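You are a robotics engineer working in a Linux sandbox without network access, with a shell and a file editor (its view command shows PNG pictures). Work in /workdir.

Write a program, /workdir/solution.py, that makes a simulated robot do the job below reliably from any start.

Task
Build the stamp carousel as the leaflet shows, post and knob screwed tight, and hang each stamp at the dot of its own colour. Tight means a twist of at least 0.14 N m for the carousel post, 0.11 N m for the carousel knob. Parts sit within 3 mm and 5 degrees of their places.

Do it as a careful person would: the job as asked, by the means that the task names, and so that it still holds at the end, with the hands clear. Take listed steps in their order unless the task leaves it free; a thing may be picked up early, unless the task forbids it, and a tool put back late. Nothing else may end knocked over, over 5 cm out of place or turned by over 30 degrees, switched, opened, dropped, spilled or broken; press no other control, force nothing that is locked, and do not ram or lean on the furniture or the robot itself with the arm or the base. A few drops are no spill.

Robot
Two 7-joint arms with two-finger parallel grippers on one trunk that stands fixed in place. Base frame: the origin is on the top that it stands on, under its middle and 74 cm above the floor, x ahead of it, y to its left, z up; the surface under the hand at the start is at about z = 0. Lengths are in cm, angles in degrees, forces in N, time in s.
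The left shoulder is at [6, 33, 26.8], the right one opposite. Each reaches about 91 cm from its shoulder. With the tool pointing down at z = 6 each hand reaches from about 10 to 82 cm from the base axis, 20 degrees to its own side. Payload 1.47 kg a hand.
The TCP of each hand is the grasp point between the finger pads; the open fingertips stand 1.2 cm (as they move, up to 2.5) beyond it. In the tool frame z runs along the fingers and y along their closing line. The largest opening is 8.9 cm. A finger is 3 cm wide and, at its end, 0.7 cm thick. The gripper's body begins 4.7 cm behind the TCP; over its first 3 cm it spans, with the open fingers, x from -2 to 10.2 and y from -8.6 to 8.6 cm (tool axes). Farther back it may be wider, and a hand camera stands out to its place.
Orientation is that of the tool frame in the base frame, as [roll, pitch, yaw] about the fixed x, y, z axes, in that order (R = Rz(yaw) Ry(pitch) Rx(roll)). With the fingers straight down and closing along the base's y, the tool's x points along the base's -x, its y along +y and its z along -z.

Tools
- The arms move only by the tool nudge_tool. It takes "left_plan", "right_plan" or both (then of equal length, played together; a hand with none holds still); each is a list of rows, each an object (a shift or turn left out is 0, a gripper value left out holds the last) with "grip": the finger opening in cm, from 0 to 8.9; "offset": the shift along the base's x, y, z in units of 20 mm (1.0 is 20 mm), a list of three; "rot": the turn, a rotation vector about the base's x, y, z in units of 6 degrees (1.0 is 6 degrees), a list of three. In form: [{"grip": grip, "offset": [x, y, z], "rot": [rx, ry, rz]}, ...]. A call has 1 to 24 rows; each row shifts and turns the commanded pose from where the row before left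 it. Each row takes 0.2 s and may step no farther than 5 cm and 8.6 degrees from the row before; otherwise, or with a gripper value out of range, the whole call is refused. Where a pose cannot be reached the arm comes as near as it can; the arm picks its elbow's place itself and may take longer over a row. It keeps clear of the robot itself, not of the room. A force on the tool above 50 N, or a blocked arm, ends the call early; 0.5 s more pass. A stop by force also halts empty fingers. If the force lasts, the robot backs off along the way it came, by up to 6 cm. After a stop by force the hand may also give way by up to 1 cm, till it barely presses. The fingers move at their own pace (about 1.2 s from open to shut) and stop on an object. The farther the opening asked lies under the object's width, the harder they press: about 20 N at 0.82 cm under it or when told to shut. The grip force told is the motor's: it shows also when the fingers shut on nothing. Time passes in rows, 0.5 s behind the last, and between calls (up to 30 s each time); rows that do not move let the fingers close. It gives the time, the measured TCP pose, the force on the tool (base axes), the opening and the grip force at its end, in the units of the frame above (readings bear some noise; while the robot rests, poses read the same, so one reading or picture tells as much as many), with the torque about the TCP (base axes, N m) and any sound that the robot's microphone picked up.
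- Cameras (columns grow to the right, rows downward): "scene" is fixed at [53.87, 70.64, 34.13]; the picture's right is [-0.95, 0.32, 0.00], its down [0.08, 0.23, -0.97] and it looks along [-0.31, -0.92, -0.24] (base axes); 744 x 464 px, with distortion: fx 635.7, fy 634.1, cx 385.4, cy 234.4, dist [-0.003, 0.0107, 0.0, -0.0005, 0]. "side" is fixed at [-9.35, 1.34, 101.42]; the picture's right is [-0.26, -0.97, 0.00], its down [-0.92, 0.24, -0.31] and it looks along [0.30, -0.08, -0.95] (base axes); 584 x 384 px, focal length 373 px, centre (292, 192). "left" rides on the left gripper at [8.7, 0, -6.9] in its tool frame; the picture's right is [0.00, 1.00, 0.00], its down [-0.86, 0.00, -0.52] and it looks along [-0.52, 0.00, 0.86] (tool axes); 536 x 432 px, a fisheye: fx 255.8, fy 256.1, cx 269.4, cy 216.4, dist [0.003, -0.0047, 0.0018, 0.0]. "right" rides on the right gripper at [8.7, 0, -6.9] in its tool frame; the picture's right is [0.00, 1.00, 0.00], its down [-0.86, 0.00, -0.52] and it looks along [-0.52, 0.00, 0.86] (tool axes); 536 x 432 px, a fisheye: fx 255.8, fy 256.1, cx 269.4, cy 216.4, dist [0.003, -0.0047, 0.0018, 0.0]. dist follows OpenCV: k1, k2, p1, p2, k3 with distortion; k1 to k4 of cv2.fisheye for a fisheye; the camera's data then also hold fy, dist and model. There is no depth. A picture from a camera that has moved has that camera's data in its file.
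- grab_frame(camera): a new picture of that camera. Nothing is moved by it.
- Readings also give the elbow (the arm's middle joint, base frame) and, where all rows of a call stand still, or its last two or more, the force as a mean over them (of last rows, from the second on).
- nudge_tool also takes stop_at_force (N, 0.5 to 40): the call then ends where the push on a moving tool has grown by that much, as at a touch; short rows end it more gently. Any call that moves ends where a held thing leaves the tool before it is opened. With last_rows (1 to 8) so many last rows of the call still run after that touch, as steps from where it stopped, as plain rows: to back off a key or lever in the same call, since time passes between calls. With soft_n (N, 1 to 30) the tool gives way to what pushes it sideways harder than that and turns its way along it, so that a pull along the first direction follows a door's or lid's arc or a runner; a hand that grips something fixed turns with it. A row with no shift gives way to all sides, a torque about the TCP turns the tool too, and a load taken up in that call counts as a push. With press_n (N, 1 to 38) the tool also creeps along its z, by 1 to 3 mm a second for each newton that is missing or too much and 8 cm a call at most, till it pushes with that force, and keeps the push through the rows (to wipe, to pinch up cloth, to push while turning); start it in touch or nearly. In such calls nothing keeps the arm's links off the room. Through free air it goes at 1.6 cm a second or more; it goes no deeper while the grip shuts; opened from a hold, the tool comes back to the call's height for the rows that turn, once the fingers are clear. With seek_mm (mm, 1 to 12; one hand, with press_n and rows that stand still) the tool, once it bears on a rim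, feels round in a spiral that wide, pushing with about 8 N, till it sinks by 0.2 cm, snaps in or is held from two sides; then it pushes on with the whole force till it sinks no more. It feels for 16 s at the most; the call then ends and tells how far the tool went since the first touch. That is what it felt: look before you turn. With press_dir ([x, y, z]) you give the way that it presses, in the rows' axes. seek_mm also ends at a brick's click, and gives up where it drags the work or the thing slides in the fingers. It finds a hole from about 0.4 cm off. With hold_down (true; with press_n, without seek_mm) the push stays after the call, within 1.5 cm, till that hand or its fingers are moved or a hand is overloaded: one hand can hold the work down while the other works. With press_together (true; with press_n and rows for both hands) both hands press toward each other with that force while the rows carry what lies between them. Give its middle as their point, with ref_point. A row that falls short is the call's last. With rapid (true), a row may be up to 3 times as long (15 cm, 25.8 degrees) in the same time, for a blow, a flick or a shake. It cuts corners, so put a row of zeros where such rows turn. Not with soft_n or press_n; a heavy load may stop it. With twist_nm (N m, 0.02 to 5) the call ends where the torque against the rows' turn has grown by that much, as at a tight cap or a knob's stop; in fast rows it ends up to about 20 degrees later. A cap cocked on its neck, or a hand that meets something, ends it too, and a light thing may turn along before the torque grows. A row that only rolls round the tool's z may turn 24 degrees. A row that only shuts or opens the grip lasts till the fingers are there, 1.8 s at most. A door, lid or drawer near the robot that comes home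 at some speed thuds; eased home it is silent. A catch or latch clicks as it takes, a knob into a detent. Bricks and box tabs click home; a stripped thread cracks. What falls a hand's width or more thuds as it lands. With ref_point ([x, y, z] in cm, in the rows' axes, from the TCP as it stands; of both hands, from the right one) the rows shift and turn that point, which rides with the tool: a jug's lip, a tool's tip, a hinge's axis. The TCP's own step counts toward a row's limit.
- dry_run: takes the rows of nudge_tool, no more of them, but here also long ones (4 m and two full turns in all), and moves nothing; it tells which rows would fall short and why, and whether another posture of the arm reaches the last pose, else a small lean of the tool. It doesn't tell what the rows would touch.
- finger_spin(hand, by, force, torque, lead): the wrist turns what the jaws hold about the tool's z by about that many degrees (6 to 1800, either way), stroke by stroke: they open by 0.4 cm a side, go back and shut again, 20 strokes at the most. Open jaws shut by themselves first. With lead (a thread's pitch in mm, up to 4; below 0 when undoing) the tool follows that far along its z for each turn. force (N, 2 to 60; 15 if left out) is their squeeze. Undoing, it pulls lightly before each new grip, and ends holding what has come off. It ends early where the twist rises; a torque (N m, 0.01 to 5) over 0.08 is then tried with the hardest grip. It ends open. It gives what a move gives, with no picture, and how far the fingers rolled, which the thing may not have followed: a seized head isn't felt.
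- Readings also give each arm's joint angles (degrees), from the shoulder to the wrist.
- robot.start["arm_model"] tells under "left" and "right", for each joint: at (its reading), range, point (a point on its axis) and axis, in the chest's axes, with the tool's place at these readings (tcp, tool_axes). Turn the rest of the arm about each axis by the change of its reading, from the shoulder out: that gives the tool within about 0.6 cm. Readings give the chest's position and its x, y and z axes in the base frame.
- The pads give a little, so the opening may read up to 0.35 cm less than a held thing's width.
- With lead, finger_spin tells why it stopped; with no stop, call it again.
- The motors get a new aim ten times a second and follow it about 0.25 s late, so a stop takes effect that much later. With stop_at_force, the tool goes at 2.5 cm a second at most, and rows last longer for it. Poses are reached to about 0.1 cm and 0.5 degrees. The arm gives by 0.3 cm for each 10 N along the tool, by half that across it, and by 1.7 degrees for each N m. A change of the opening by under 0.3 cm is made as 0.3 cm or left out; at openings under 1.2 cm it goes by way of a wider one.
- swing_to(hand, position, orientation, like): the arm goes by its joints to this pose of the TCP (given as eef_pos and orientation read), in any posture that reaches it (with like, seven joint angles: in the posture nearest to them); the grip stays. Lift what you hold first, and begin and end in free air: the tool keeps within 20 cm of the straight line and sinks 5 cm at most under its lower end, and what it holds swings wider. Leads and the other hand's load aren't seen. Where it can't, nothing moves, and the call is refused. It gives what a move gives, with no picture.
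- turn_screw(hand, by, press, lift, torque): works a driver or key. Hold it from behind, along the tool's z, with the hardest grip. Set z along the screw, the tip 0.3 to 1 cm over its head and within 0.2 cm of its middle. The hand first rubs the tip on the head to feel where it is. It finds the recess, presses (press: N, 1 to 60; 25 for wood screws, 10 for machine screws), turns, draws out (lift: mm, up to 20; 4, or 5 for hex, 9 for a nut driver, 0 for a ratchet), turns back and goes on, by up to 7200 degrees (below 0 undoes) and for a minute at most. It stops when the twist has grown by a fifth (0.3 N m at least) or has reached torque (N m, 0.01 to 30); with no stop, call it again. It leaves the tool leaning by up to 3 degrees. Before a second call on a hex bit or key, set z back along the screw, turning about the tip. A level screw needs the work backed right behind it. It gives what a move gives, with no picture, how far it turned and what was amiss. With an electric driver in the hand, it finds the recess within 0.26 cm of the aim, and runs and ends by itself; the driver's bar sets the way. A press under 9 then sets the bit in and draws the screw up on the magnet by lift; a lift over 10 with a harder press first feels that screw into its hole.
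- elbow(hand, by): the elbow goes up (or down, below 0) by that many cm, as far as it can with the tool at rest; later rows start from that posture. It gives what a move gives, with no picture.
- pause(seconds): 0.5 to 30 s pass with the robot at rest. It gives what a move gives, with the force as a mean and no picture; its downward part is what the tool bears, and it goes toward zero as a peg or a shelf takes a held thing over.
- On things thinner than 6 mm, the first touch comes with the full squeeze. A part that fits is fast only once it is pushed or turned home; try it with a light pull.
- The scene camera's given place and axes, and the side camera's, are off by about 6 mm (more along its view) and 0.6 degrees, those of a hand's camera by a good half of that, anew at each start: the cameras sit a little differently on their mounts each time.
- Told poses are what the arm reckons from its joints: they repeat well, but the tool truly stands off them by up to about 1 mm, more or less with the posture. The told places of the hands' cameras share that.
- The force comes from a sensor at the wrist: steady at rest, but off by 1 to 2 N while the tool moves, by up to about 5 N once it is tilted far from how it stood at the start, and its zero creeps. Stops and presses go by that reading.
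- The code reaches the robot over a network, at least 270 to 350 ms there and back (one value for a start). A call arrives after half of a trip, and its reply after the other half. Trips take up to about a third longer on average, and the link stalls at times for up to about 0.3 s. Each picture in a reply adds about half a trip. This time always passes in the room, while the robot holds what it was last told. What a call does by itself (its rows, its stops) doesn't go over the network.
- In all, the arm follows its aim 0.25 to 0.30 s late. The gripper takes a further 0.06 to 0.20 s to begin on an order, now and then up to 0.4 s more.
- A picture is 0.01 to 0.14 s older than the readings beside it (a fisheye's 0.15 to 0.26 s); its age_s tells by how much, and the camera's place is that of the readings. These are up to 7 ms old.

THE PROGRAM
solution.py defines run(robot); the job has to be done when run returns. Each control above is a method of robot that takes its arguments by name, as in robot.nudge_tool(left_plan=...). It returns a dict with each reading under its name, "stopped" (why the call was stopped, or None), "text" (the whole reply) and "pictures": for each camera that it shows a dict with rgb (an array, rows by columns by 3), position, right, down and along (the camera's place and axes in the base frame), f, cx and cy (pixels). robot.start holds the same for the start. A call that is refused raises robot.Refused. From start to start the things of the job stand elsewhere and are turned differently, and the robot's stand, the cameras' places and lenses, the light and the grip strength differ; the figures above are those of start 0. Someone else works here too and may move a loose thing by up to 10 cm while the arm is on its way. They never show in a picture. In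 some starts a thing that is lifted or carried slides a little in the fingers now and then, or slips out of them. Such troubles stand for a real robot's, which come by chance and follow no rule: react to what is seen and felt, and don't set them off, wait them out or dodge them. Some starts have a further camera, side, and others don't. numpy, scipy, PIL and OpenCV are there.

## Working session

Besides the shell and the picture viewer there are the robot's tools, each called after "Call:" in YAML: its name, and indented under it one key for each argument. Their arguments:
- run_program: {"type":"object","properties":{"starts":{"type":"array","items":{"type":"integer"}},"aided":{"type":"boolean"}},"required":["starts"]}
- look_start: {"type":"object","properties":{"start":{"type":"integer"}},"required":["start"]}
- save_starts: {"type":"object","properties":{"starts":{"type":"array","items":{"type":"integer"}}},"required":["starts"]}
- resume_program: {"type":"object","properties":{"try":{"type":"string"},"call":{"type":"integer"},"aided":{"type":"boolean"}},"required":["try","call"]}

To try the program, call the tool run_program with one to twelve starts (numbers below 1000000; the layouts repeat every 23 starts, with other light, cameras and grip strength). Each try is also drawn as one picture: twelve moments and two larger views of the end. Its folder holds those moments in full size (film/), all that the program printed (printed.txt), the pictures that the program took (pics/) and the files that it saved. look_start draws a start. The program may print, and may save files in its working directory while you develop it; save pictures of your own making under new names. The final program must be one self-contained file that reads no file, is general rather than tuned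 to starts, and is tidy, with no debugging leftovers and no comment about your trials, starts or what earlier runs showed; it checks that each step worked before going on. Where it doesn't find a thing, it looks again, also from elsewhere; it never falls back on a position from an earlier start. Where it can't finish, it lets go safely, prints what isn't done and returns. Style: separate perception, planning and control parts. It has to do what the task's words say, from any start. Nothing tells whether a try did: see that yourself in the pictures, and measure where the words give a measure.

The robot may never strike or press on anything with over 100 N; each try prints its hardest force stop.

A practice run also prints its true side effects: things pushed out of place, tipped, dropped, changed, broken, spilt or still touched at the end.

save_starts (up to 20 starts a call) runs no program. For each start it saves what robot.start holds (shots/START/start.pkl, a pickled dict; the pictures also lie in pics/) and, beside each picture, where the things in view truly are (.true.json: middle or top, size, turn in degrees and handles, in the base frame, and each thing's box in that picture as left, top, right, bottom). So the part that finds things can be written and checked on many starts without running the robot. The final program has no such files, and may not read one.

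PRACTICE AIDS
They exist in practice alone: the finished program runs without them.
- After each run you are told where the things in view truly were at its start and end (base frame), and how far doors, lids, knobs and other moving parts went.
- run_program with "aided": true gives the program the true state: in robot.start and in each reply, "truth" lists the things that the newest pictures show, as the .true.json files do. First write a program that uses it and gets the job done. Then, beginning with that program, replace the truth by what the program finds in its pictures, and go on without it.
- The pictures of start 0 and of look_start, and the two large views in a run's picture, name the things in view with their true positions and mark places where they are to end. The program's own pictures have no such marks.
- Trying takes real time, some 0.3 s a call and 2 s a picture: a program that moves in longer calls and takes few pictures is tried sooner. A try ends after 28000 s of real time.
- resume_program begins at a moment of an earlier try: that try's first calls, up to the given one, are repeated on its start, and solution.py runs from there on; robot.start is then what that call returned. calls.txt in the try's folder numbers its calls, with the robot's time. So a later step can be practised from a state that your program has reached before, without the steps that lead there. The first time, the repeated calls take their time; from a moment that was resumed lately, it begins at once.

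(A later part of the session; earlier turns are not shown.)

```bash
cd /workdir && cat src/54_grasp.py src/60_arm.py
```

```text
def tool_rotation(camera_side, lean=0.0):
    """Fingers down with the camera toward that azimuth; a positive lean lifts the camera."""
    return turn(UP, camera_side - 180) @ turn((0, 1, 0), lean) @ TOOL_DOWN


def view_options(point, distance, sides, lean):
    """Tool poses that have the point in the middle of the picture, from one of the sides or near it."""
    sight = CAMERA_AT + distance * turn((0, -1, 0), CAMERA_LEAN) @ UP
    return [(abs(aside) / 30 + abs(tip) / 15, [Pose(point - rot @ sight, rot)], None)
            for side in sides for aside in (0, -25, 25, -50, 50) for tip in (0, 15)
            for rot in [tool_rotation(side + aside, lean + tip)]]


def opening_for(width):
    return width + 1.7


@dataclass(frozen=True, eq=False)
class Grasp:
    """A way to hold a part: the tool's pose in the part's frame, the part's width there, and the
    shifts by which the part is then brought clear."""
    pose: Pose
    width: float
    cost: float = 0.0
    exit: tuple = ()

    def approach(self, thing):
        """Tool poses from above the neighbours, where the camera sees the thing, in to the grasp."""
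        grip = thing.pose @ self.pose
        top = max(thing.hull[:, 2].max() + 3.5, 9.5)
        back = (top - grip((0, 0, fingertip(opening_for(self.width))))[2]) / max(-grip.axis[2], 0.3)
        return [grip.shifted(-min(back, 10.0) * grip.axis), grip]

    def path(self, thing):
        above, grip = self.approach(thing)
        return [above, grip, *(grip.shifted(shift) for shift in self.exit)]


def grasp_at(thing, handle, side, lean, cost):
    """The grasp that has the handle as low on the pads as may be; side and lean are in the part's frame."""
    rot, up = tool_rotation(side, lean), thing.pose.rot[2]
    up = unit(up - (up @ rot[:, 1]) * rot[:, 1])
    pose = Pose(handle.height * UP - rot @ (-1.4 * up @ rot[:, 0], 0, PAD_DEPTH), rot)
    corners = pose([(x, y * (handle.width / 2 + 1), fingertip(handle.width)) for x in (-1.5, 1.5) for y in (-1, 1)])
    too_low = max(0.3 - thing.pose(corners)[:, 2].min(), thing.stands * (handle.floor - corners[:, 2].min()), 0)
    return Grasp(pose.shifted(too_low * up), handle.width, cost)


def grasps(thing, handle):
    """The ways to take a thing by a handle. One that lies is best taken aslant, so that it can be stood up."""
    if thing.stands:
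        half = 1 / 60 if thing.shape in DISC_OF else 0
        return [grasp_at(thing, handle, side, lean, abs(lean - handle.leans[0]) / 15 + half * abs(wrap(side, 180)))
                for side in handle.sides for lean in handle.leans]
    return [grasp_at(thing, handle, side, lean, max(abs(lean), 180 - tool.tilt) / 15 + 8 * abs(tool.rot[2, 1]))
            for side in handle.sides for lean in range(-180, 180, 15)
            for tool in [thing.pose @ Pose(np.zeros(3), tool_rotation(side, lean))]
            if tool.tilt > 115 and abs(tool.rot[2, 1]) < 0.3]


def exits(thing, obstacles, post):
    """Shifts that bring a thing clear: straight up, or else first to a side, best away from the post."""
    def room(points):
        return np.minimum.reduce([obstacles.to_things(points), obstacles.to_room(points), obstacles.to_robot(points)])

    def is_free(shifts):
        way = np.array([pose(thing.hull) for pose, _ in walk([UPRIGHT, *map(Pose, shifts)], 0.4)])
        core = thing.pose(np.linspace(0, thing.shape.height, 16)[:, None] * UP) + shifts[-1]
        return (room(way) > room(thing.hull).clip(None, 0.3) - 0.15).all() and room(core).min() > 0.6

    rise, away = max(8.0 - thing.hull[:, 2].min(), 1.0), azimuth(thing.middle - post)
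    upward = [((rise + more) * UP,) for more in (0, 6, 12)]
    sideways = [(first * UP, first * UP + aside, max(rise, first) * UP + aside)
                for aside in 5 * heading(away + np.array([0, 45, -45, 90, -90, 135, -135, 180]))
                for first in (3, 0.8, 0.3)]
    return [*itertools.islice(filter(is_free, upward), 1), *filter(is_free, sideways)] or upward[:1]


# A route is a list of poses of the held part: the first is where it is measured, the last its place.

BESIDE = {POST: 6.5, LARGE_DISC: 9.2, SPACER: 2.1, SMALL_DISC: 0.0, KNOB: 2.6}


def stack_routes(bench, shape):
    """Down over the foot's stud or the post, from beside it so that the camera sees the tip."""
    seat = bench.seat(shape)
    places = [seat @ Pose.upright(0, 0, yaw=yaw) for yaw in ([0] if shape is SMALL_DISC else range(0, 360, 20))]
    return [[place.shifted((TIP[shape] + rise - SEAT[shape]) * UP) for rise in (3.2, 2.6)] + [place]
            for place in places]


def hanging_routes(bench, stamp):
    """Down outside the fork, in along its slot, and round so far that the two discs line up."""
    disc, seat = DISC_OF[stamp], bench.seat(stamp)
    seat = Pose.upright(*seat.pos, seat.yaw)
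    outside = seat.shifted((disc.reach - disc.seat + 1.7) * seat.rot[:, 0] + UP)
    lag = wrap(bench.seat(disc).yaw - bench.things[disc].pose.yaw) if disc is SMALL_DISC else 0.0
    place = seat.turned(turn(UP, np.clip(lag, -20, 20)), bench.things[disc].pose.pos)
    return [[outside.shifted(4.0 * UP), outside, seat.shifted(UP), place.shifted(UP), place]]


def free_spots(bench, obstacles, near, radius, count=3):
    """Places on the table with that much room, away from the carousel and not far from the given point."""
    points = grid(np.arange(14, 47, 2.0), bench.room.walls[0].point[1] + np.arange(10, 72, 2.0)).reshape(-1, 3)
    room = np.minimum.reduce([obstacles.to_things(points + 1.5 * UP), obstacles.to_room(points) - 3,
                              obstacles.to_robot(points + 5 * UP) - 5, norm(points - bench.seat(POST).pos) - 12])
    cramped = (radius + 6 - room).clip(0) + (22 - norm(points - RIGHT_FLANGE)).clip(0) / 3
    cost, spots = np.where(room > radius + 1, cramped + norm(points - near) / 25, np.inf), []
    while len(spots) < count and np.isfinite(cost).any():
        spots.append(points[cost.argmin()])
        cost[norm(points - spots[-1]) < 7] = np.inf
    return spots


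def table_routes(spots, shape, rests):
    """Down onto one of the spots, to rest there in one of the given ways."""
    spins = range(0, 360, 180 if shape.period else 90)
    rests = [rest @ Pose.upright(0, 0, yaw=spin) for rest in rests for spin in (spins if rest.tilt else [0])]
    centred = [rest.shifted(-rest(shape.height / 2 * UP) * (1, 1, 0)) for rest in rests]
    return [[place.shifted(8.0 * UP), place] for spot in spots for rest in centred
            for yaw in range(0, 360, 45) for place in [Pose.upright(*spot, yaw) @ rest]]


def tool_path(route, hold, shape):
    """The tool's poses along a route, given the held part's pose in the tool's frame."""
    path = [pose @ hold.inverse() for pose in route]
    if shape in SEAT and len(route) > 2:
        path[0] = path[0].shifted(-BESIDE[shape] * heading(path[0].yaw))
    return path


def route_is_free(route, shape, obstacles):
    points = np.array([pose(shape.hull) for pose, _ in walk(route, 1.0)])
    return min(obstacles.to_things(points).min(), obstacles.to_room(points).min()) > 0.4


def plan_place(planner, shape, hold, routes, now, enough=4):
    """Choices for bringing a held part to its place; the tag is the number of the route."""
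    return planner.choices([(0.0, tool_path(route, hold, shape), k) for k, route in enumerate(routes)], now, enough)


def plan_pick(planner, thing, handle, ways_clear, routes, now):
    """Choices for taking a thing so that it can then go along one of the routes; the tag is the grasp."""
    def can_follow(grasp):
        return any(planner.tool_clearance(tool_path(route, grasp.pose.inverse(), thing.shape)) > 0 for route in routes)

    def with_exit(grasp):
        whole = (replace(grasp, exit=shifts, cost=grasp.cost + len(shifts) - 1) for shifts in ways_clear)
        return next((grasp for grasp in whole if planner.tool_clearance(grasp.path(thing)) > 0), None)

    open_grasps = [grasp for grasp in grasps(thing, handle) if planner.tool_clearance(grasp.path(thing)) > 0]
    options = [(grasp.cost, grasp.path(thing), grasp) for grasp in map(with_exit, filter(can_follow, open_grasps)) if grasp]
    while options:
        choices, onward = planner.choices(options, now), {}
        for _, posture, grasp in choices:
            if grasp not in onward:
                onward[grasp] = plan_place(planner, thing.shape, grasp.pose.inverse(), routes, posture, 1)
        good = [(cost + onward[grasp][0][0], posture, grasp) for cost, posture, grasp in choices if onward[grasp]]
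        if good or not choices:
            return sorted(good, key=lambda choice: choice[0])
        options = [option for option in options if option[2] not in onward]
    return []
# =============================================================================
# Control
# =============================================================================

class Dropped(Trouble):
    """The held part left the fingers."""


class Arm:
    """One arm: its latest readings, the pose that it was last told, and its plain moves."""
    ROW_SHIFT, ROW_TURN, MOST_ROWS = 2.0, 6.0, 24

    def __init__(self, robot, side):
        self.robot, self.side, self.reading = robot, side, robot.start
        self.chain = Chain(robot.start["arm_model"][side], np.array(robot.start["chest position"], float))
        self.aim = self.pose
        self.held_width = None

    def _read(self, name):
        return np.array(self.reading[f"{self.side}_{name}"], float)

    @property
    def pose(self):
        angles = Rotation.from_euler("xyz", self._read("orientation"), degrees=True)
        return Pose(self._read("eef_pos"), angles.as_matrix())

    @property
    def joints(self):
        return self._read("joint angles")

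    @property
    def gap(self):
        return round(float(self._read("finger_gap")), 1)

    @property
    def force(self):
        return self._read("contact_force")

    @property
    def moment(self):
        return self._read("moment")

    def spheres(self, hand=True):
        tool = hand_spheres(self.gap)
        links, centres = self.chain.bodies(self.joints, tool)
        links = np.column_stack([links[0], self.chain.spheres[:, 3]])
        if not hand:
            return links[self.chain.sphere_link < 6]
        return np.vstack([links, np.column_stack([centres[0], tool[:, 3]])])

    def _call(self, control, **arguments):
        """Run one control and return why it stopped, or an empty string."""
        self.reading = getattr(self.robot, control)(**arguments)
        stopped = self.reading["stopped"] or ""
        if self.held_width and (self.gap < self.held_width - 0.6 or "left the tool" in stopped):
            self.held_width, self.aim = None, self.pose
            raise Dropped("the part slipped out of the fingers")
        return stopped

    def _rows(self, rows, **options):
        return self._call("nudge_tool", **{f"{self.side}_plan": rows}, **options)

    def swing(self, posture, splits=3):
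        """Go to the posture by the joints and tell whether the robot would; a refused swing is cut in two."""
        start, goal = self.joints, self.chain.pose(posture)
        angles = Rotation.from_matrix(goal.rot).as_euler("xyz", degrees=True)
        try:
            stopped = self._call("swing_to", hand=self.side, position=goal.pos.tolist(),
                                 orientation=angles.tolist(), like=posture.tolist())
        except self.robot.Refused:
            return splits > 0 and self.swing((start + posture) / 2, splits - 1) and self.swing(posture, splits - 1)
        self.aim = self.pose if stopped else goal
        if stopped and "left the tool" not in stopped:
            raise Trouble(f"a swing ended early: {stopped}")
        return not stopped or self.swing(posture, splits)

    def move(self, goal, step=1.5, touch=None):
        """Go straight to the goal. With touch, stop at that force and tell whether it was felt."""
        start = self.aim
        shift, rotation = goal.pos - start.pos, rotvec(goal.rot @ start.rot.T)
        count = int(max(1, np.ceil(norm(shift) / step), np.ceil(norm(rotation) / self.ROW_TURN)))
        if count > self.MOST_ROWS:
            return self.move(start.toward(goal, 0.5), step, touch) or self.move(goal, step, touch)
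        row = {"offset": (shift / count / self.ROW_SHIFT).tolist(), "rot": (rotation / count / self.ROW_TURN).tolist()}
        stopped = self._rows([row] * count, **({"stop_at_force": touch} if touch else {}))
        self.aim = self.pose if stopped else goal
        if "left the tool" in stopped:
            return self.move(goal, step, touch)
        if "as was asked" in stopped:
            self.aim = start.toward(goal, np.clip((self.pose.pos - start.pos) @ shift / (shift @ shift + 1e-9), 0, 1))
        elif stopped or pose_distance(self.pose, goal) > 1.0:
            self.aim = self.pose
            raise Trouble(f"a move ended early: {stopped or 'it fell short'}")
        return bool(stopped)

    def settle(self, goal, tolerance=0.05):
        """Go to the goal, and take out what is left between it and the tool's pose."""
        self.move(goal)
        for _ in range(2):
            if norm(goal.pos - self.pose.pos) > tolerance:
                self.move(self.aim.shifted(goal.pos - self.pose.pos))

    def seek(self, force):
        """Press down, feeling round for a hole, till the held part sinks no more."""
        self._rows([{}] * 2, press_n=force, press_dir=[0, 0, -1], seek_mm=3)
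        self.aim = self.pose

    def spin(self, angle, lead, torque):
        """Screw down what stands between the fingers. Tells whether it came to its seat, and at that torque."""
        stopped = self._call("finger_spin", hand=self.side, by=angle, lead=lead, torque=torque)
        self.aim = self.pose
        return bool(stopped) or self.reading["fingers rolled"] < angle - 30, "rose to the torque" in stopped

    def open(self, gap):
        self.held_width = None
        if abs(gap - self.gap) > 0.25:
            self._rows([{"grip": gap}])

    def shut(self):
        """Shut the fingers and return the width of what they hold."""
        self._rows([{"grip": 0.0}])
        return self.gap

    def frame(self):
        return self.robot.grab_frame(camera=self.side)["pictures"][self.side]

    def rest(self, seconds=0.5):
        self._call("pause", seconds=seconds)
```

```bash
cd /workdir && cat src/62_hand.py src/30_bench.py
```

```text
class NoWay(Trouble):
    """The arm has no free way to do what is asked."""


class Missing(Trouble):
    """Something is not where it was last seen."""


class Hopeless(Trouble):
    """Trying again at once would not help."""


class Hand:
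    """An arm with its camera and what it holds, moving among the things on the bench."""

    def __init__(self, arm, other, bench):
        self.arm, self.other, self.bench = arm, other, bench
        self.mount, self.rng = Mount(), np.random.default_rng(0)
        self.home = np.array([36.0, 50.0 if arm.side == "left" else arm.pose.pos[1], 38.0])
        self._load, self.way_out = None, []

    @property
    def load(self):
        """What the fingers hold, in the tool's frame."""
        return self._load if self.arm.held_width else None

    def obstacles(self, ignoring=()):
        return Obstacles(self.bench, np.vstack([fixtures(), self.other.spheres()]), ignoring)

    def planner(self, gap=None, ignoring=(), loaded=False, ease=0.0):
        tool = hand_spheres(gap or self.arm.gap)
        if loaded and self.load:
            tool = np.vstack([tool, np.pad(self.load.hull, ((0, 0), (0, 1)), constant_values=0.4)])
        return Planner(self.arm.chain, self.obstacles(ignoring), tool, self.rng, ease)

    def withdraw(self):
        """Back out of close quarters."""
        while self.way_out:
            self.arm.move(self.way_out.pop(), step=1.0)

    def go(self, choices, gap=None):
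        """Swing to the best of the choices that there is a way to, and return its tag."""
        self.withdraw()
        planner = self.planner(gap, loaded=True)
        for _, posture, tag in choices[:6]:
            way = planner.way(self.arm.joints, posture)
            if way and gap:
                self.arm.open(gap)
            if way and all(self.arm.swing(stop) for stop in way):
                return tag
        raise NoWay("the arm has no free way there")

    def park(self):
        self.withdraw()
        options = [(0.0, [Pose(self.home - (back, 0, 0), tool_rotation(side))], None)
                   for back in (6, 0) for side in (180, 225, 135)]
        self.go(self.planner(loaded=True).choices(options, self.arm.joints))

    def look(self):
        """Take a picture; what the hand holds is measured in it."""
        self.arm.rest()
        body = np.vstack([fixtures(), self.other.spheres(), self.arm.spheres(hand=False)])
        picture = Picture(self.arm.frame(), self.arm.pose, self.arm.gap, self.mount, body)
        if self.load:
            self._load = fit_in_hand(self.load, picture)
            picture.load = [self.load.at(picture.tool @ self.load.pose)]
        return picture

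    def view(self, point, distance, sides, lean=5.0):
        """Look at a point from one of the sides."""
        self.withdraw()
        self.go(self.planner(loaded=True).choices(view_options(point, distance, sides, lean), self.arm.joints, 2))
        return self.look()

    def close_on(self, thing, grasp):
        """Go in from above and shut the fingers on the thing."""
        above, grip = grasp.approach(thing)
        self.way_out = [above]
        self.arm.move(above.toward(grip, 0.25))
        if self.arm.move(grip, step=0.5, touch=6.0):
            raise Missing(f"the fingers met something on their way to the {thing.shape.name}")
        if abs(self.arm.shut() - grasp.width) > 0.45:
            self.arm.open(opening_for(grasp.width))
            raise Missing(f"the fingers did not find the {thing.shape.name}")

    def take(self, thing, grasp):
        """Grip a thing and bring it clear; if it is stuck, leave it."""
        self.close_on(thing, grasp)
        grip = self.arm.aim
        self.bench.forget(thing.shape)
        self._load, self.arm.held_width = thing.at(grasp.pose.inverse()), self.arm.gap
        for shift in grasp.exit:
            self.way_out = [grip.shifted(shift + 3 * UP)]
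            if self.arm.move(grip.shifted(shift), 1.0, 9.0):
                self.release(self.held())
                raise Missing(f"the {thing.shape.name} is stuck")
        self.way_out = []

    def bring(self, pose, step=1.5, touch=None):
        """Move the held part straight to the pose; with touch, tell whether it met something."""
        return self.arm.move(pose @ self.load.pose.inverse(), step, touch)

    def held(self):
        return self.load.at(self.arm.pose @ self.load.pose)

    def lower(self, height, step):
        """Let the held part down to that height, and tell whether it met something on the way."""
        drop = (self.arm.aim @ self.load.pose).pos[2] - height
        return drop > 0 and self.arm.move(self.arm.aim.shifted(-drop * UP), step, 4.0)

    def is_caught(self):
        """Rock the held part just clear of what it rests on, and feel whether it is held from both sides."""
        middle, pushes = self.arm.aim.shifted(0.05 * UP), []
        side = unit(middle.rot[:, 1] * (1, 1, 0))
        self.arm.move(middle)
        for shift in (0.18, -0.18):
            self.arm.move(middle.shifted(shift * side))
            self.arm.rest()
            pushes.append(self.arm.force @ side)
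        self.arm.move(middle)
        return pushes[1] - pushes[0] > 1.5

    def release(self, thing, mounted=False):
        """Let go of the held part, which now rests as the given thing."""
        grasp = Grasp(thing.pose.inverse() @ self.arm.aim, self.arm.gap)
        self.way_out = grasp.approach(thing)[:1]
        self.bench.put(thing, mounted)
        self.arm.open(opening_for(grasp.width))
class Bench:
    """What is known of the table: the room, the parts of the kit, and whatever else stands there."""
    SEEN = 0.33

    def __init__(self, room):
        self.room, self.clutter, self.calibrated = room, None, False
        self.things, self.mounted = {}, set()

    def others(self, *shapes):
        return [thing for shape, thing in self.things.items() if shape not in shapes]

    def loose(self):
        return [shape for shape in self.things if shape.handle and shape not in self.mounted]

    def forget(self, shape):
        self.things.pop(shape, None)
        self.mounted.discard(shape)

    def seat(self, shape):
        """Where a part belongs on the carousel as that now stands."""
        if shape in DISC_OF:
            return self.things[DISC_OF[shape]].pose @ DISC_OF[shape].place_of(shape)
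        yaw = self.things[LARGE_DISC].pose.yaw if shape is SMALL_DISC else 0.0
        return Pose.upright(*self.things[FOOT].pose.pos[:2], SEAT[shape], yaw)

    def put(self, thing, mounted=False):
        """Note where a thing is; what rides on it goes along."""
        shape = thing.shape
        if shape in self.things and (shape is FOOT or shape in self.mounted):
            motion = thing.pose @ self.things[shape].pose.inverse()
            riders = self.mounted if shape is FOOT else [s for s in self.mounted if DISC_OF.get(s) is shape]
            self.things.update({s: self.things[s].at(motion @ self.things[s].pose) for s in riders})
        self.things[shape] = thing
        self.mounted |= {shape} if mounted else set()

    def note_wall(self, pictures):
        wall = find_wall(pictures)
        self.room = replace(self.room, walls=(wall,)) if wall else self.room

    def refit(self, shape, pictures):
        """Look for a resting thing where it was last seen, and tell whether it is there."""
        others, views = self.others(shape), best_views(self.things[shape], pictures)
        thing, score = fit_on_table(self.things[shape], views, 0.7, others) if views else (None, 0.0)
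        if score > self.SEEN:
            self.put(read_label(thing, pictures, others) if shape in DISC_OF else thing)
        return score > self.SEEN

    def gone(self, picture):
        """The loose parts that the picture shows to have left their places."""
        return [shape for shape in self.loose() if norm(self.things[shape].middle - picture.camera.pos) < 40
                and has_vanished(self.things[shape], picture, self.others(shape))]

    def refit_carousel(self, pictures, disc=None):
        """Follow the carousel by the given disc, else by its highest one or its foot, and tell whether it is seen."""
        disc = disc or next((disc for disc in (SMALL_DISC, LARGE_DISC) if disc in self.mounted), None)
        if not disc:
            return self.refit(FOOT, pictures)
        level = self.things[disc].at(Pose.upright(*self.seat(disc).pos, self.things[disc].pose.yaw))
        thing = fit_on_post(level, best_views(level, pictures), self.others(disc))
        if thing.support > 0.4:
            self._put_disc(thing)
        return thing.support > 0.4

    def _put_disc(self, thing):
        self.put(self.things[FOOT].at(Pose.upright(*thing.middle[:2])))
        self.put(thing)

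    def refit_mounted(self, shape, pictures):
        """Measure a mounted part that isn't a disc, and tell whether it is seen near its seat."""
        span = (0.7, 0.4, 0.05, 2, 2, 16) if shape in DISC_OF else (0.2, 0.2, 0.8, 0, 0, 0)
        thing, others = self.things[shape].at(self.seat(shape)), self.others(shape)
        thing = fit(thing, pictures, span, thing.pose @ Pose(shape.handle.height * UP), others)
        seen = thing.support * paint_match(thing, pictures, others) > self.SEEN * 0.7
        if seen:
            self.put(thing)
        return seen

    def sits_well(self, stamp, distance, angle):
        """Whether a stamp was last seen in its fork, within that distance and angle of its place."""
        if stamp not in self.mounted:
            return False
        seat, thing = self.seat(stamp), self.things[stamp]
        return (norm(thing.middle - thing.at(seat).middle) < distance
                and norm(rotvec(thing.pose.rot @ seat.rot.T)) < angle)

    def take_stock(self, pictures, held=None):
        """Check every resting thing against the pictures of a survey, and seek those that are not there."""
        mount, wall = pictures[0].mount, self.room.walls[0].point[1]
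        corners = (-8, wall - 4), (60, wall + 92)
        if not self.calibrated:
            foot, _ = find(FOOT, Evidence(pictures, *corners), [], FOOT.stands)
            if not foot:
                return
            calibrate(mount, [foot], pictures, (4, 3, 2, 1.5, 1))
            self.note_wall(pictures)
            self.room = replace(self.room, leaflet=find_leaflet(pictures, self.room.walls[0]) or self.room.leaflet)
        evidence = Evidence(pictures, *corners)
        if self.mounted and not self.refit_carousel(pictures):
            self._seek_carousel(evidence)
        missing = [shape for shape in KIT if shape is not held and shape not in self.mounted
                   and not (shape is FOOT and self.mounted) and not (shape in self.things and self.refit(shape, pictures))]
        for shape in missing:
            self.forget(shape)
        for shape in missing:
            self._seek(shape, evidence)
        if not self.calibrated:
            for thing in calibrate(mount, [thing for thing in self.others() if thing.stands], pictures, (1.5, 1, 0.8)):
                self.put(thing)
            self.calibrated = True
        self.clutter = Clutter(evidence, self.others(), self.room)

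    def _seek_carousel(self, evidence):
        shape = LARGE_DISC if LARGE_DISC in self.mounted else FOOT
        thing, score = find(shape, evidence, [], [Pose(SEAT.get(shape, 0.0) * UP)])
        if score > self.SEEN * 0.7:
            self.put(thing) if shape is FOOT else self._put_disc(thing)

    def _seek(self, shape, evidence):
        known = self.others(shape)
        thing, score = find(shape, evidence, known, shape.stands)
        if score < 0.55 and shape.falls:
            thing, score = max((thing, score), find(shape, evidence, known, shape.falls), key=lambda pair: pair[1])
        if score > self.SEEN:
            self.put(read_label(thing, evidence.pictures, known) if shape in DISC_OF else thing)
```

```bash
cd /workdir && cat src/70_job.py
```

```text
# =============================================================================
# The job
# =============================================================================

# Where the survey looks: x, distance from the wall, and the side that the camera is on.
SURVEY = [(28, 40, 90), (40, 40, 180), (36, 62, 180), (28, 60, -90), (16, 62, 0), (16, 40, 0),
          (18, 18, 20), (28, 18, 90), (40, 18, 160)]
STAMP_ORDER = {LARGE_DISC: (0, 4, 2, 6, 1, 5, 3, 7), SMALL_DISC: (0, 2, 1, 3)}
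LEAD = {POST: 1.25, KNOB: 1.0}
TWIST = {POST: 0.21, KNOB: 0.16}
# Where a thread is felt for, from where it was seen: along the tool's x and along its closing line.
PROBES = [(0, 0), (0.25, 0), (-0.25, 0), (0, 0.2), (0, -0.2), (0.5, 0), (-0.5, 0), (0.25, 0.2), (-0.25, -0.2),
          (0.25, -0.2), (-0.25, 0.2), (0.75, 0), (-0.75, 0)]
# How near its place a stamp has to be seen, as a distance and an angle: when just hung, and later.
WELL_PLACED, STILL_PLACED = (0.2, 3.5), (0.26, 4.5)
ELBOW_ROOM = 12.5


class Builder:
    """Works through the leaflet with the right hand; the left one only fetches what the right can't get at."""
    ATTEMPTS = 8

    def __init__(self, robot):
        right, left = Arm(robot, "right"), Arm(robot, "left")
        self.bench = Bench(Room.around(right.spheres()))
        self.right, self.left = Hand(right, left, self.bench), Hand(left, right, self.bench)
        self.hand, self.tight, self.stale = self.left, set(), True

    @property
    def arm(self):
        return self.hand.arm

    # ---- The course of the job

    def build(self):
        self.bench.note_wall([self.right.look()])
        self.attempt("make room round the foot", self.make_room)
        self.fasten(POST)
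        self.attempt("put the large disc on", self.stack, LARGE_DISC)
        self.fill(LARGE_DISC)
        self.attempt("put the spacer on", self.stack, SPACER)
        self.attempt("put the small disc on", self.stack, SMALL_DISC)
        self.fasten(KNOB)
        self.fill(SMALL_DISC, LARGE_DISC)

    def attempt(self, what, step, *arguments):
        """Do a step, and after any trouble back out, take stock if need be, and try again."""
        for _ in range(self.ATTEMPTS):
            try:
                self.work_with(self.right)
                return step(*arguments)
            except Trouble as trouble:
                print(f"Trying to {what}: {trouble}.")
                self.stale |= isinstance(trouble, (Missing, Dropped))
                if isinstance(trouble, Hopeless):
                    break
        raise Trouble(f"could not {what}")

    def work_with(self, hand):
        """Make this the working hand; the other one is emptied and taken out of the way."""
        if hand is not self.hand:
            self.empty_hand()
            self.hand.park()
            self.hand = hand

    def fasten(self, shape):
        self.attempt(f"put the {shape.name} on", self.stack, shape)
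        self.attempt(f"screw the {shape.name} tight", self.screw, shape)

    def fill(self, *discs):
        """Hang the stamps crosswise, so that the carousel stays in balance, till all are seen in place."""
        stamps = [disc.stamps[k] for disc in discs for k in STAMP_ORDER[disc]]
        for _ in range(3):
            for stamp in stamps:
                if not self.bench.sits_well(stamp, *STILL_PLACED):
                    with contextlib.suppress(Trouble):
                        self.attempt(f"hang the {stamp.name}", self.hang, stamp)
            self.attempt("inspect the stamps", self.inspect, discs)
            if all(self.bench.sits_well(stamp, *STILL_PLACED) for stamp in stamps):
                return
        raise Trouble("not all stamps would go to their places")

    def undone(self):
        missing = [shape for shape in SEAT if shape not in self.bench.mounted]
        missing += [stamp for stamp in DISC_OF if not self.bench.sits_well(stamp, *STILL_PLACED)]
        return ([f"{shape.name} not in place" for shape in missing]
                + [f"{shape.name} not tight" for shape in TWIST if shape not in self.tight])

    def finish(self):
        """Put down what the hand still holds, and take the hand away."""
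        self.attempt("put a part down", self.empty_hand)
        self.attempt("take the hand away", self.right.park)

    # ---- Looking

    def survey(self, distance, aside):
        pictures = []
        for x, from_wall, side in SURVEY:
            point = np.array([x, self.bench.room.walls[0].point[1] + from_wall, 0.0])
            try:
                pictures.append(self.hand.view(point, distance, [side + aside]))
            except NoWay:
                continue
            if not self.bench.calibrated and len(pictures) > 1:
                self.bench.note_wall(pictures)
        if len(pictures) < 3:
            raise NoWay("the camera can't be brought over the table")
        return pictures

    def locate(self, shape):
        """Where the thing is. After a surprise the table is surveyed, from other sides if need be."""
        pictures = []
        for distance, aside in ((38, 0), (32, 90), (30, -90)):
            if self.stale or shape not in self.bench.things or FOOT not in self.bench.things:
                pictures += self.survey(distance, aside)
                self.bench.take_stock(pictures, self.hand.load and self.hand.load.shape)
                self.stale = False
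        if shape not in self.bench.things or FOOT not in self.bench.things:
            raise Hopeless(f"the {(shape if shape not in self.bench.things else FOOT).name} is nowhere to be seen")
        return self.bench.things[shape]

    def read_label(self, stamp):
        """Look at a stamp's faces till it is plain which one has the label."""
        for distance in (20, 24, 17):
            thing = self.locate(stamp)
            if thing.label < 0.3:
                sides = thing.pose.yaw + np.array([0, 180]) if abs(thing.pose.rot[2, 0]) < 0.7 else range(0, 360, 90)
                if not self.bench.refit(stamp, [self.hand.view(thing.pose(UP), distance, sides, -10)]):
                    raise Missing(f"the {stamp.name} is no longer in its place")

    def follow_carousel(self, pictures, disc=None):
        """Bring the carousel's pose up to date from pictures taken near it."""
        if not self.bench.refit_carousel(pictures, disc):
            raise Missing("the carousel is no longer in its place")

    def check_mounted(self, shape, pictures):
        """Measure a part on the carousel; if the pictures don't show it there, it is lost."""
        is_disc = shape in STAMP_ORDER
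        if not is_disc:
            self.follow_carousel(pictures, DISC_OF.get(shape))
        if not (self.bench.refit_carousel(pictures, shape) if is_disc else self.bench.refit_mounted(shape, pictures)):
            self.bench.forget(shape)
            raise Missing(f"the {shape.name} is not on the carousel")

    def views_round(self, point, distance, sides, lean):
        """Pictures of a point from those of the sides that the camera can get to."""
        pictures = []
        for side in sides:
            with contextlib.suppress(NoWay):
                pictures.append(self.hand.view(point, distance, [side], lean))
        return pictures

    def inspect(self, discs):
        """Look at the hanging stamps from all round."""
        self.empty_hand()
        middle = self.locate(FOOT).pose((0, 0, np.mean([SEAT[disc] for disc in discs]) - 1.5))
        pictures = self.views_round(middle, 23, range(0, 360, 60), -15)
        for disc in discs:
            self.follow_carousel(pictures, disc)
            for stamp in self.bench.mounted.intersection(disc.stamps):
                if not self.bench.refit_mounted(stamp, best_views(self.bench.things[stamp], pictures, 3)):
                    self.bench.forget(stamp)

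    # ---- Carrying

    def reach_for(self, shape, plan):
        """Bring the open hand over the thing and check its place. Returns the thing and the grasp."""
        for _ in range(3):
            fresh = self.stale
            before = self.locate(shape)
            self.hand.withdraw()
            choices = plan(before)
            grasp = self.hand.go(choices, opening_for(choices[0][2].width) if choices else None)
            pictures = [self.hand.look()]
            if shape in self.bench.mounted:
                self.follow_carousel(pictures, DISC_OF.get(shape))
                there = shape not in DISC_OF or self.bench.refit_mounted(shape, pictures)
            else:
                there = self.bench.refit(shape, pictures)
            gone = [] if fresh else self.bench.gone(pictures[0]) if there else [shape]
            if gone:
                raise Missing(f"the {gone[0].name} is no longer in its place")
            if pose_distance(before.pose, self.bench.things[shape].pose) < 1.2:
                return self.bench.things[shape], grasp
        raise Trouble(f"the {shape.name} does not stay in its place")

    def pick(self, shape, routes):
        """Take a part in a way that suits one of the routes that the function gives."""
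        def plan(thing):
            ways_clear = exits(thing, self.hand.obstacles([shape]), self.bench.things[FOOT].pose.pos)
            free = self.free(shape, routes())
            plans = (plan_pick(self.hand.planner(opening_for(handle.width), [shape]), thing, handle,
                               ways_clear, free, self.arm.joints) for handle in thing.handles)
            return next(filter(None, plans), [])

        if shape in DISC_OF:
            self.read_label(shape)
        self.hand.take(*self.reach_for(shape, plan))

    def free(self, shape, routes):
        obstacles = self.hand.obstacles([shape, FOOT, *self.bench.mounted])
        return [route for route in routes if route_is_free(route, shape, obstacles)]

    def carry(self, routes, follow):
        """Bring the held part to the start of a route and measure it there. Returns the route."""
        hand, shape = self.hand, self.hand.load.shape
        for _ in range(3):
            self.locate(FOOT)
            hand.withdraw()
            planner, options = hand.planner(opening_for(self.arm.gap), ease=0.4), self.free(shape, routes())
            route = options[hand.go(plan_place(planner, shape, hand.load.pose, options, self.arm.joints))]
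            start = self.arm.aim
            follow([hand.look()])
            route = min(routes(), key=lambda other: pose_distance(other[-1], route[-1]))
            if pose_distance(tool_path(route, hand.load.pose, shape)[0], start) < 2.5:
                hand.way_out = [start]
                return route
        raise Trouble(f"the {shape.name} or its place does not keep still")

    def fetch(self, shape, routes, follow):
        """Get the part to the start of a route. If there is no way, prepare for a better grip."""
        if self.hand.load and self.hand.load.shape is not shape:
            self.empty_hand()
        try:
            if not self.hand.load:
                self.pick(shape, routes)
            return self.carry(routes, follow)
        except NoWay:
            self.set_aside(shape)
            self.make_room()
            raise

    def set_aside(self, shape):
        """Move a part to a free spot of the table, with the left hand if the right can't take it."""
        moved = self.move_to_free_spot(shape)
        if not moved and not self.hand.load:
            self.work_with(self.left)
            moved = self.move_to_free_spot(shape)
            self.work_with(self.right)
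        if not moved:
            raise Hopeless(f"the {shape.name} can't be moved to a free spot")

    def move_to_free_spot(self, shape):
        """Put a part down in the open, upright or else lying, and tell whether the hand had a way to."""
        def check(pictures):
            if self.bench.gone(pictures[0]):
                raise Missing("something near the free spot has moved")

        hand = self.hand
        near = (hand.held() if hand.load else self.locate(shape)).middle * (1, 1, 0)
        for rests, size in (([UPRIGHT], shape.radius), (shape.falls, shape.height / 2 + 1)):
            spots = free_spots(self.bench, hand.obstacles([shape]), near, max(size, 2.5))
            routes = functools.partial(table_routes, spots, shape, rests)
            with contextlib.suppress(NoWay):
                if not hand.load:
                    self.pick(shape, routes)
                place = self.carry(routes, check)[-1]
                if hand.bring(place.shifted(1.5 * UP), 0.5, 5.0):
                    raise Missing("the free spot is taken")
                hand.bring(place.shifted(-0.3 * UP), 0.08, 2.5)
                hand.release(hand.load.at(place))
                return True
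        return False

    def empty_hand(self):
        if self.hand.load:
            self.set_aside(self.hand.load.shape)

    def make_room(self):
        """Move the parts that stand where the carousel and the hand will need the room."""
        self.empty_hand()
        centre = self.locate(FOOT).pose.pos
        for shape in self.bench.loose():
            if shape not in (POST, LARGE_DISC) and norm((self.locate(shape).middle - centre)[:2]) < ELBOW_ROOM:
                self.set_aside(shape)

    # ---- The stack

    def stack(self, shape):
        """Put a part down over the stud or the post, as far as it goes without turning."""
        hand = self.hand
        self.locate(FOOT)
        if shape in self.bench.mounted:
            return
        _, entry, seat = self.fetch(shape, lambda: stack_routes(self.bench, shape), self.follow_carousel)
        self.arm.settle(entry @ hand.load.pose.inverse())
        hand.way_out.append(self.arm.aim)
        if not (self.catch_thread(shape) if shape in LEAD else self.slip_over(shape)):
            raise Trouble(f"the {shape.name} does not go down to its seat")
        hand.release(hand.load.at(seat), mounted=True)
        if shape not in LEAD:
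            hand.withdraw()
            self.check_mounted(shape, [hand.look()])

    def slip_over(self, shape):
        """Lower a part along the post, slowly at its tip and at the end, and tell whether it came to its seat."""
        seat, before = SEAT[shape], np.inf
        for _ in range(4):
            for height, step in ((TIP[shape] - 1.5, 0.12), (seat + 0.9, 0.4), (seat - 0.4, 0.1)):
                if self.hand.lower(height, step):
                    break
            height = self.hand.held().pose.pos[2]
            if height < seat + 0.3 or before - 0.1 < height < seat + 1.0:
                return True
            before = height
            self.arm.seek(6.0)
        return False

    def catch_thread(self, shape):
        """Set a part on its thread, at one place after another till it is felt to be caught."""
        entry, height = self.arm.aim, 0.0
        for offset in PROBES:
            self.arm.settle(entry.shifted(turn(UP, azimuth(entry.rot[:, 1]) - 90) @ (*offset, height)))
            bears = self.hand.lower(SEAT[shape], 0.08)
            if bears and self.hand.held().pose.pos[2] > TIP[shape] + 0.4:
                bears = self.hand.lower(SEAT[shape], 0.08)
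            if bears and self.hand.is_caught():
                return True
            self.arm.move(self.arm.aim.shifted(1.3 * UP))
            height = self.arm.aim.pos[2] - entry.pos[2]
        return False

    def screw(self, shape):
        """Spin a part down its thread from above; what the rod can't take of the twist goes in by the collar."""
        def from_above(thing):
            upright = [grasp for grasp in grasps(thing, shape.handle) if grasp.pose.tilt > 179]
            return self.plan_grip(thing, upright, lambda grip: [])

        if self.arm.aim.tilt < 177 or norm((self.arm.aim.pos - self.bench.seat(shape).pos)[:2]) > 0.25:
            self.hand.close_on(*self.reach_for(shape, from_above))
        for _ in range(5):
            seated, tight = self.arm.spin(900, LEAD[shape], TWIST[shape])
            self.hand.way_out = [self.arm.aim.shifted(9.0 * UP)]
            if seated:
                break
        else:
            raise Trouble(f"the {shape.name} turns without coming to its seat")
        if not (tight and shape is KNOB):
            self.wrench(shape, COLLAR if shape is POST else shape.handle)
        self.tight.add(shape)

    def plan_grip(self, thing, grasps_, onward):
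        planner = self.hand.planner(opening_for(grasps_[0].width), [thing.shape])
        options = [(grasp.cost, path + onward(path[-1]), grasp) for grasp in grasps_ for path in [grasp.path(thing)]]
        return planner.choices(options, self.arm.joints)

    def wrench(self, shape, handle):
        """Turn a part clockwise in small steps till the wrist feels the wanted twist."""
        def swept(grip, angle):
            return grip.turned(turn(UP, -angle), self.bench.seat(shape).pos)

        def twist():
            lever = (self.arm.pose.pos - self.bench.seat(shape).pos) / 100
            return (self.arm.moment - idle_moment + np.cross(lever, self.arm.force - idle_force))[2]

        def onward(grip):
            return [swept(grip, 12), swept(grip, 24), swept(grip, 24).shifted(-7 * swept(grip, 24).axis)]

        for _ in range(4):
            thing, grasp = self.reach_for(shape, lambda thing: self.plan_grip(thing, grasps(thing, handle), onward))
            idle_moment, idle_force = self.arm.moment, self.arm.force
            self.hand.close_on(thing, grasp)
            for _ in range(12):
                self.arm.move(swept(self.arm.aim, 2.0))
                self.hand.way_out = [self.arm.aim.shifted(-7 * self.arm.aim.axis)]
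                self.arm.rest()
                reached = twist() >= TWIST[shape]
                if reached:
                    break
            self.arm.open(opening_for(grasp.width))
            if reached:
                return
        raise Trouble(f"the {shape.name} does not take the twist")

    # ---- The stamps

    def hang(self, stamp):
        """Slide a stamp into the fork with its colour and check how it hangs, in doubt from two sides."""
        self.locate(FOOT)
        if self.bench.sits_well(stamp, *WELL_PLACED):
            return
        self.slide(self.fetch(stamp, lambda: hanging_routes(self.bench, stamp),
                              lambda pictures: self.follow_carousel(pictures, DISC_OF[stamp])))
        self.hand.withdraw()
        pictures, seat = [self.hand.look()], self.bench.seat(stamp)
        self.follow_carousel(pictures, DISC_OF[stamp])
        if not (self.bench.refit_mounted(stamp, pictures) and self.bench.sits_well(stamp, *WELL_PLACED)):
            self.check_mounted(stamp, pictures + self.views_round(seat(3 * UP), 17, seat.yaw + np.array([-35, 35]), -15))
        if not self.bench.sits_well(stamp, *WELL_PLACED):
            raise Trouble(f"the {stamp.name} hangs off its place")

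    def slide(self, route):
        """Take the held stamp along the route, feeling for anything in the way, and leave it at its end."""
        hand = self.hand
        for pose in route[1:-1]:
            if pose_distance(pose @ hand.load.pose.inverse(), self.arm.aim) > 0.05:
                hand.way_out.append(self.arm.aim)
                if hand.bring(pose, 0.4, 3.5) and hand.bring(pose, 0.2, 3.5):
                    raise Trouble(f"the {hand.load.shape.name} met something on its way in")
        if hand.bring(route[-1], 0.2, 3.5) and hand.held().pose.pos[2] > route[-1].pos[2] + 0.25:
            hand.bring(route[-1], 0.1, 3.5)
        hand.release(hand.load.at(route[-1]), mounted=True)


def run(robot):
    builder = Builder(robot)
    for part in (builder.build, builder.finish):
        try:
            part()
        except Trouble as trouble:
            print(f"Stopping: {trouble}.")
    undone = builder.undone()
    print("Not done: " + ", ".join(undone) + "." if undone else "The carousel is built and all stamps hang.")
```

```bash
cd /workdir && cat dev/t_park.py dev/t_plan.py dev/ed.py; grep -n "def way" -A62 /tmp/src_bak1/52_world.py
```

```text
from pv import *
for s in range(23):
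    b=Builder(Fake(start(s))); H=b.left; t=time.time(); pl=H.planner()
    ch=pl.choices([(0.0,[Pose(H.home-(back,0,0),tool_rotation(side))],None) for back in (6,0) for side in (180,225,135)],H.arm.joints)
    print(s,len(ch),[(w and len(w)) for c in ch[:2] for w in [pl.way(H.arm.joints,c[1])]],end=' | ')
from pv import *
BY={s.name:s for s in KIT}
def builder(n,s):
    L=pickle.load(open(folder(n,s)+'/log.pkl','rb')); b=Builder(Fake(L['start'])); last=[c for _,_,c in L['calls'] if 'right_eef_pos' in c][-1]
    b.hand=b.right; b.arm.reading=b.left.arm.reading=last; d=pickle.load(open(f'/tmp/bench{s}.pkl','rb')); B=b.bench; B.room,B.clutter=d['room'],d['clutter']
    for k,(p,l) in d['things'].items(): B.put(Thing(BY[k],p,label=l))
    return b
def desc(g): return '%d/%d%s'%(round(g.pose.yaw),round(np.degrees(np.arctan2(g.pose.rot[2,0],-g.pose.rot[2,2]))),'s' if len(g.exit)>1 else '')
def plan(b,shape,routes,now):
    t=b.bench.things[shape]; ex=exits(t,b.hand.obstacles([shape]),b.bench.things[FOOT].pose.pos); fr=b.free(shape,routes)
    return next(filter(None,(plan_pick(b.hand.planner(opening_for(h.width),[shape]),t,h,ex,fr,now) for h in t.handles)),[])
def spare(b,shape,rests=[UPRIGHT]):
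    return table_routes(free_spots(b.bench,b.hand.obstacles([shape]),b.bench.things[shape].middle*(1,1,0),max(2.5,shape.radius if rests[0] is UPRIGHT else shape.height/2+1)),shape,rests)
if __name__=='__main__':
  for n,s in SETS[int(sys.argv[1]):int(sys.argv[2])]:
    b=builder(n,s); B=b.bench; out=[]; t0=time.time(); now=b.arm.joints
    def pick(shape,routes,quiet=True):
        global now
        t=time.time(); ch=plan(b,shape,routes,now)
        if not ch:
            ch=plan(b,shape,spare(b,shape),now)
            return '%s NONE at %s d%.0f wall %.0f -> %s'%(shape.name[:5],B.things[shape].pose.pos[:2].round(),norm(B.things[shape].pose.pos-(6,-33,0)),B.room.walls[0].distance(B.things[shape].pose.pos),desc(ch[0][2]) if ch else 'NEVER')
        w=b.hand.planner(shape.handle.width+1.7).way(now,ch[0][1]); now=ch[0][1]
        if quiet and w and len(w)<4 and ch[0][0]<5 and len(ch[0][2].exit)==1 and time.time()-t<8: return ''
        return '%s %s %.1f%s %.0fs'%(shape.name[:3],desc(ch[0][2]),ch[0][0],'' if w and len(w)<4 else ' way%s'%(w and len(w)),time.time()-t)
    c=B.things[FOOT].pose.pos
    for sh in B.loose():
        if norm((B.things[sh].middle-c)[:2])<ELBOW_ROOM and sh not in (POST,LARGE_DISC):
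            r=spare(b,sh); out.append('aside:'+pick(sh,r)); B.put(B.things[sh].at(r[0][-1]))
    for sh in [POST,LARGE_DISC,*[LARGE_DISC.stamps[k] for k in STAMP_ORDER[LARGE_DISC]],SPACER,SMALL_DISC,KNOB,*SMALL_DISC.stamps]:
        out.append(pick(sh,stack_routes(B,sh) if sh in SEAT else hanging_routes(B,sh))); B.forget(sh); B.put(Thing(sh,B.seat(sh)),True)
        if sh is POST:
            t=B.things[POST]; sw=lambda g,a:g.turned(turn(UP,-a),t.pose.pos)
            ch=b.plan_grip(t,grasps(t,COLLAR),lambda g:[sw(g,12),sw(g,24)]); out.append('collar '+(desc(ch[0][2])+' %.1f'%ch[0][0] if ch else 'NONE'))
    t1=time.time()
    if len(sys.argv)>3:
        for sh in list(DISC_OF)[::2]: out.append('re:'+pick(sh,hanging_routes(B,sh),False))
        out.append('views '+str([bool(b.hand.planner().choices(view_options(c+10.3*UP,23,[a],-15),now,2)) for a in range(0,360,60)]))
    print(s,'%.0fs'%(t1-t0),' | '.join(o for o in out if o))
def sub(p,a,b):
    p='/workdir/'+p; s=open(p).read(); assert s.count(a)==1,(p,a,s.count(a)); open(p,'w').write(s.replace(a,b))
def cut(p,a,b,new):
    p='/workdir/'+p; s=open(p).read(); i=s.index(a); j=s.index(b,i) if b else len(s); open(p,'w').write(s[:i]+new+s[j:])
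143:    def way(self, start, goal, least=2.0):
144-        """Postures to swing through from start to goal, or None."""
145-        for rise in (0, 6, 12, 20):
146-            route = [start, self._raised(start, rise), self._raised(goal, rise), goal]
147-            if all(self._leg_is_clear(a, b, least) for a, b in zip(route, route[1:])):
148-                return self._shortened(route, least)
149-        trees = [[[start]], [[goal]]]
150-        low = np.maximum(self.chain.low + 5, np.minimum(start, goal) - 50)
151-        high = np.minimum(self.chain.high - 5, np.maximum(start, goal) + 50)
152-        samples = self.rng.uniform(low, high, (600, 7))
153-        for sample in samples[self.clearance(samples) > least + 1][:250]:
154-            joined = []
155-            for tree in trees:
156-                branch = min(tree, key=lambda branch: joint_distance(branch[-1], sample))
157-                reach = min(1.0, 70.0 / joint_distance(branch[-1], sample))
158-                for q in (sample, branch[-1] + reach / 2 * (sample - branch[-1])):
159-                    if self.clearance(q)[0] > least and self._leg_is_clear(branch[-1], q, least):
160-                        tree.append(branch + [q])
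161-                        joined += [tree[-1]] if q is sample else []
162-                        break
163-            if len(joined) == 2:
164-                return self._shortened(joined[0] + joined[1][-2::-1], least)
165-        return None
166-
167-    def _shortened(self, route, least):
168-        result, i = [], 0
169-        while i < len(route) - 1:
170-            i = next(j for j in range(len(route) - 1, i, -1)
171-                     if j == i + 1 or self._leg_is_clear(route[i], route[j], least))
172-            result += self._legs(result[-1] if result else route[0], route[i])
173-        return result
174-
175-    def _legs(self, a, b):
176-        """Cut a swing into legs on which the tool stays near the straight line."""
177-        path = np.array([self.chain.pose(q).pos for q in np.linspace(a, b, 9)])
178-        bow = norm(path - np.linspace(path[0], path[-1], 9)).max()
179-        sag = min(path[0, 2], path[-1, 2]) - path[:, 2].min()
180-        if bow < 13 and sag < 3:
181-            return [b]
182-        return self._legs(a, (a + b) / 2) + self._legs((a + b) / 2, b)
183-
184-
185-def joint_distance(a, b):
186-    return norm((a - b) * np.array([1.0, 1.0, 0.8, 0.9, 0.6, 0.6, 0.3]))
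187-
188-
189-def pose_distance(a, b):
190-    """Length of a straight move, with six degrees counted as one centimetre."""
191-    return max(norm(a.pos - b.pos), norm(rotvec(a.rot @ b.rot.T)) / 6)
192-
193-
194-def walk(poses, spacing=2.5):
195-    """Closely spaced poses along straight moves, each with the length of its step."""
196-    yield poses[0], 0.0
197-    for a, b in zip(poses, poses[1:]):
198-        count = max(1, int(np.ceil(pose_distance(a, b) / spacing)))
199-        for i in range(1, count + 1):
200-            yield a.toward(b, i / count), pose_distance(a, b) / count
```

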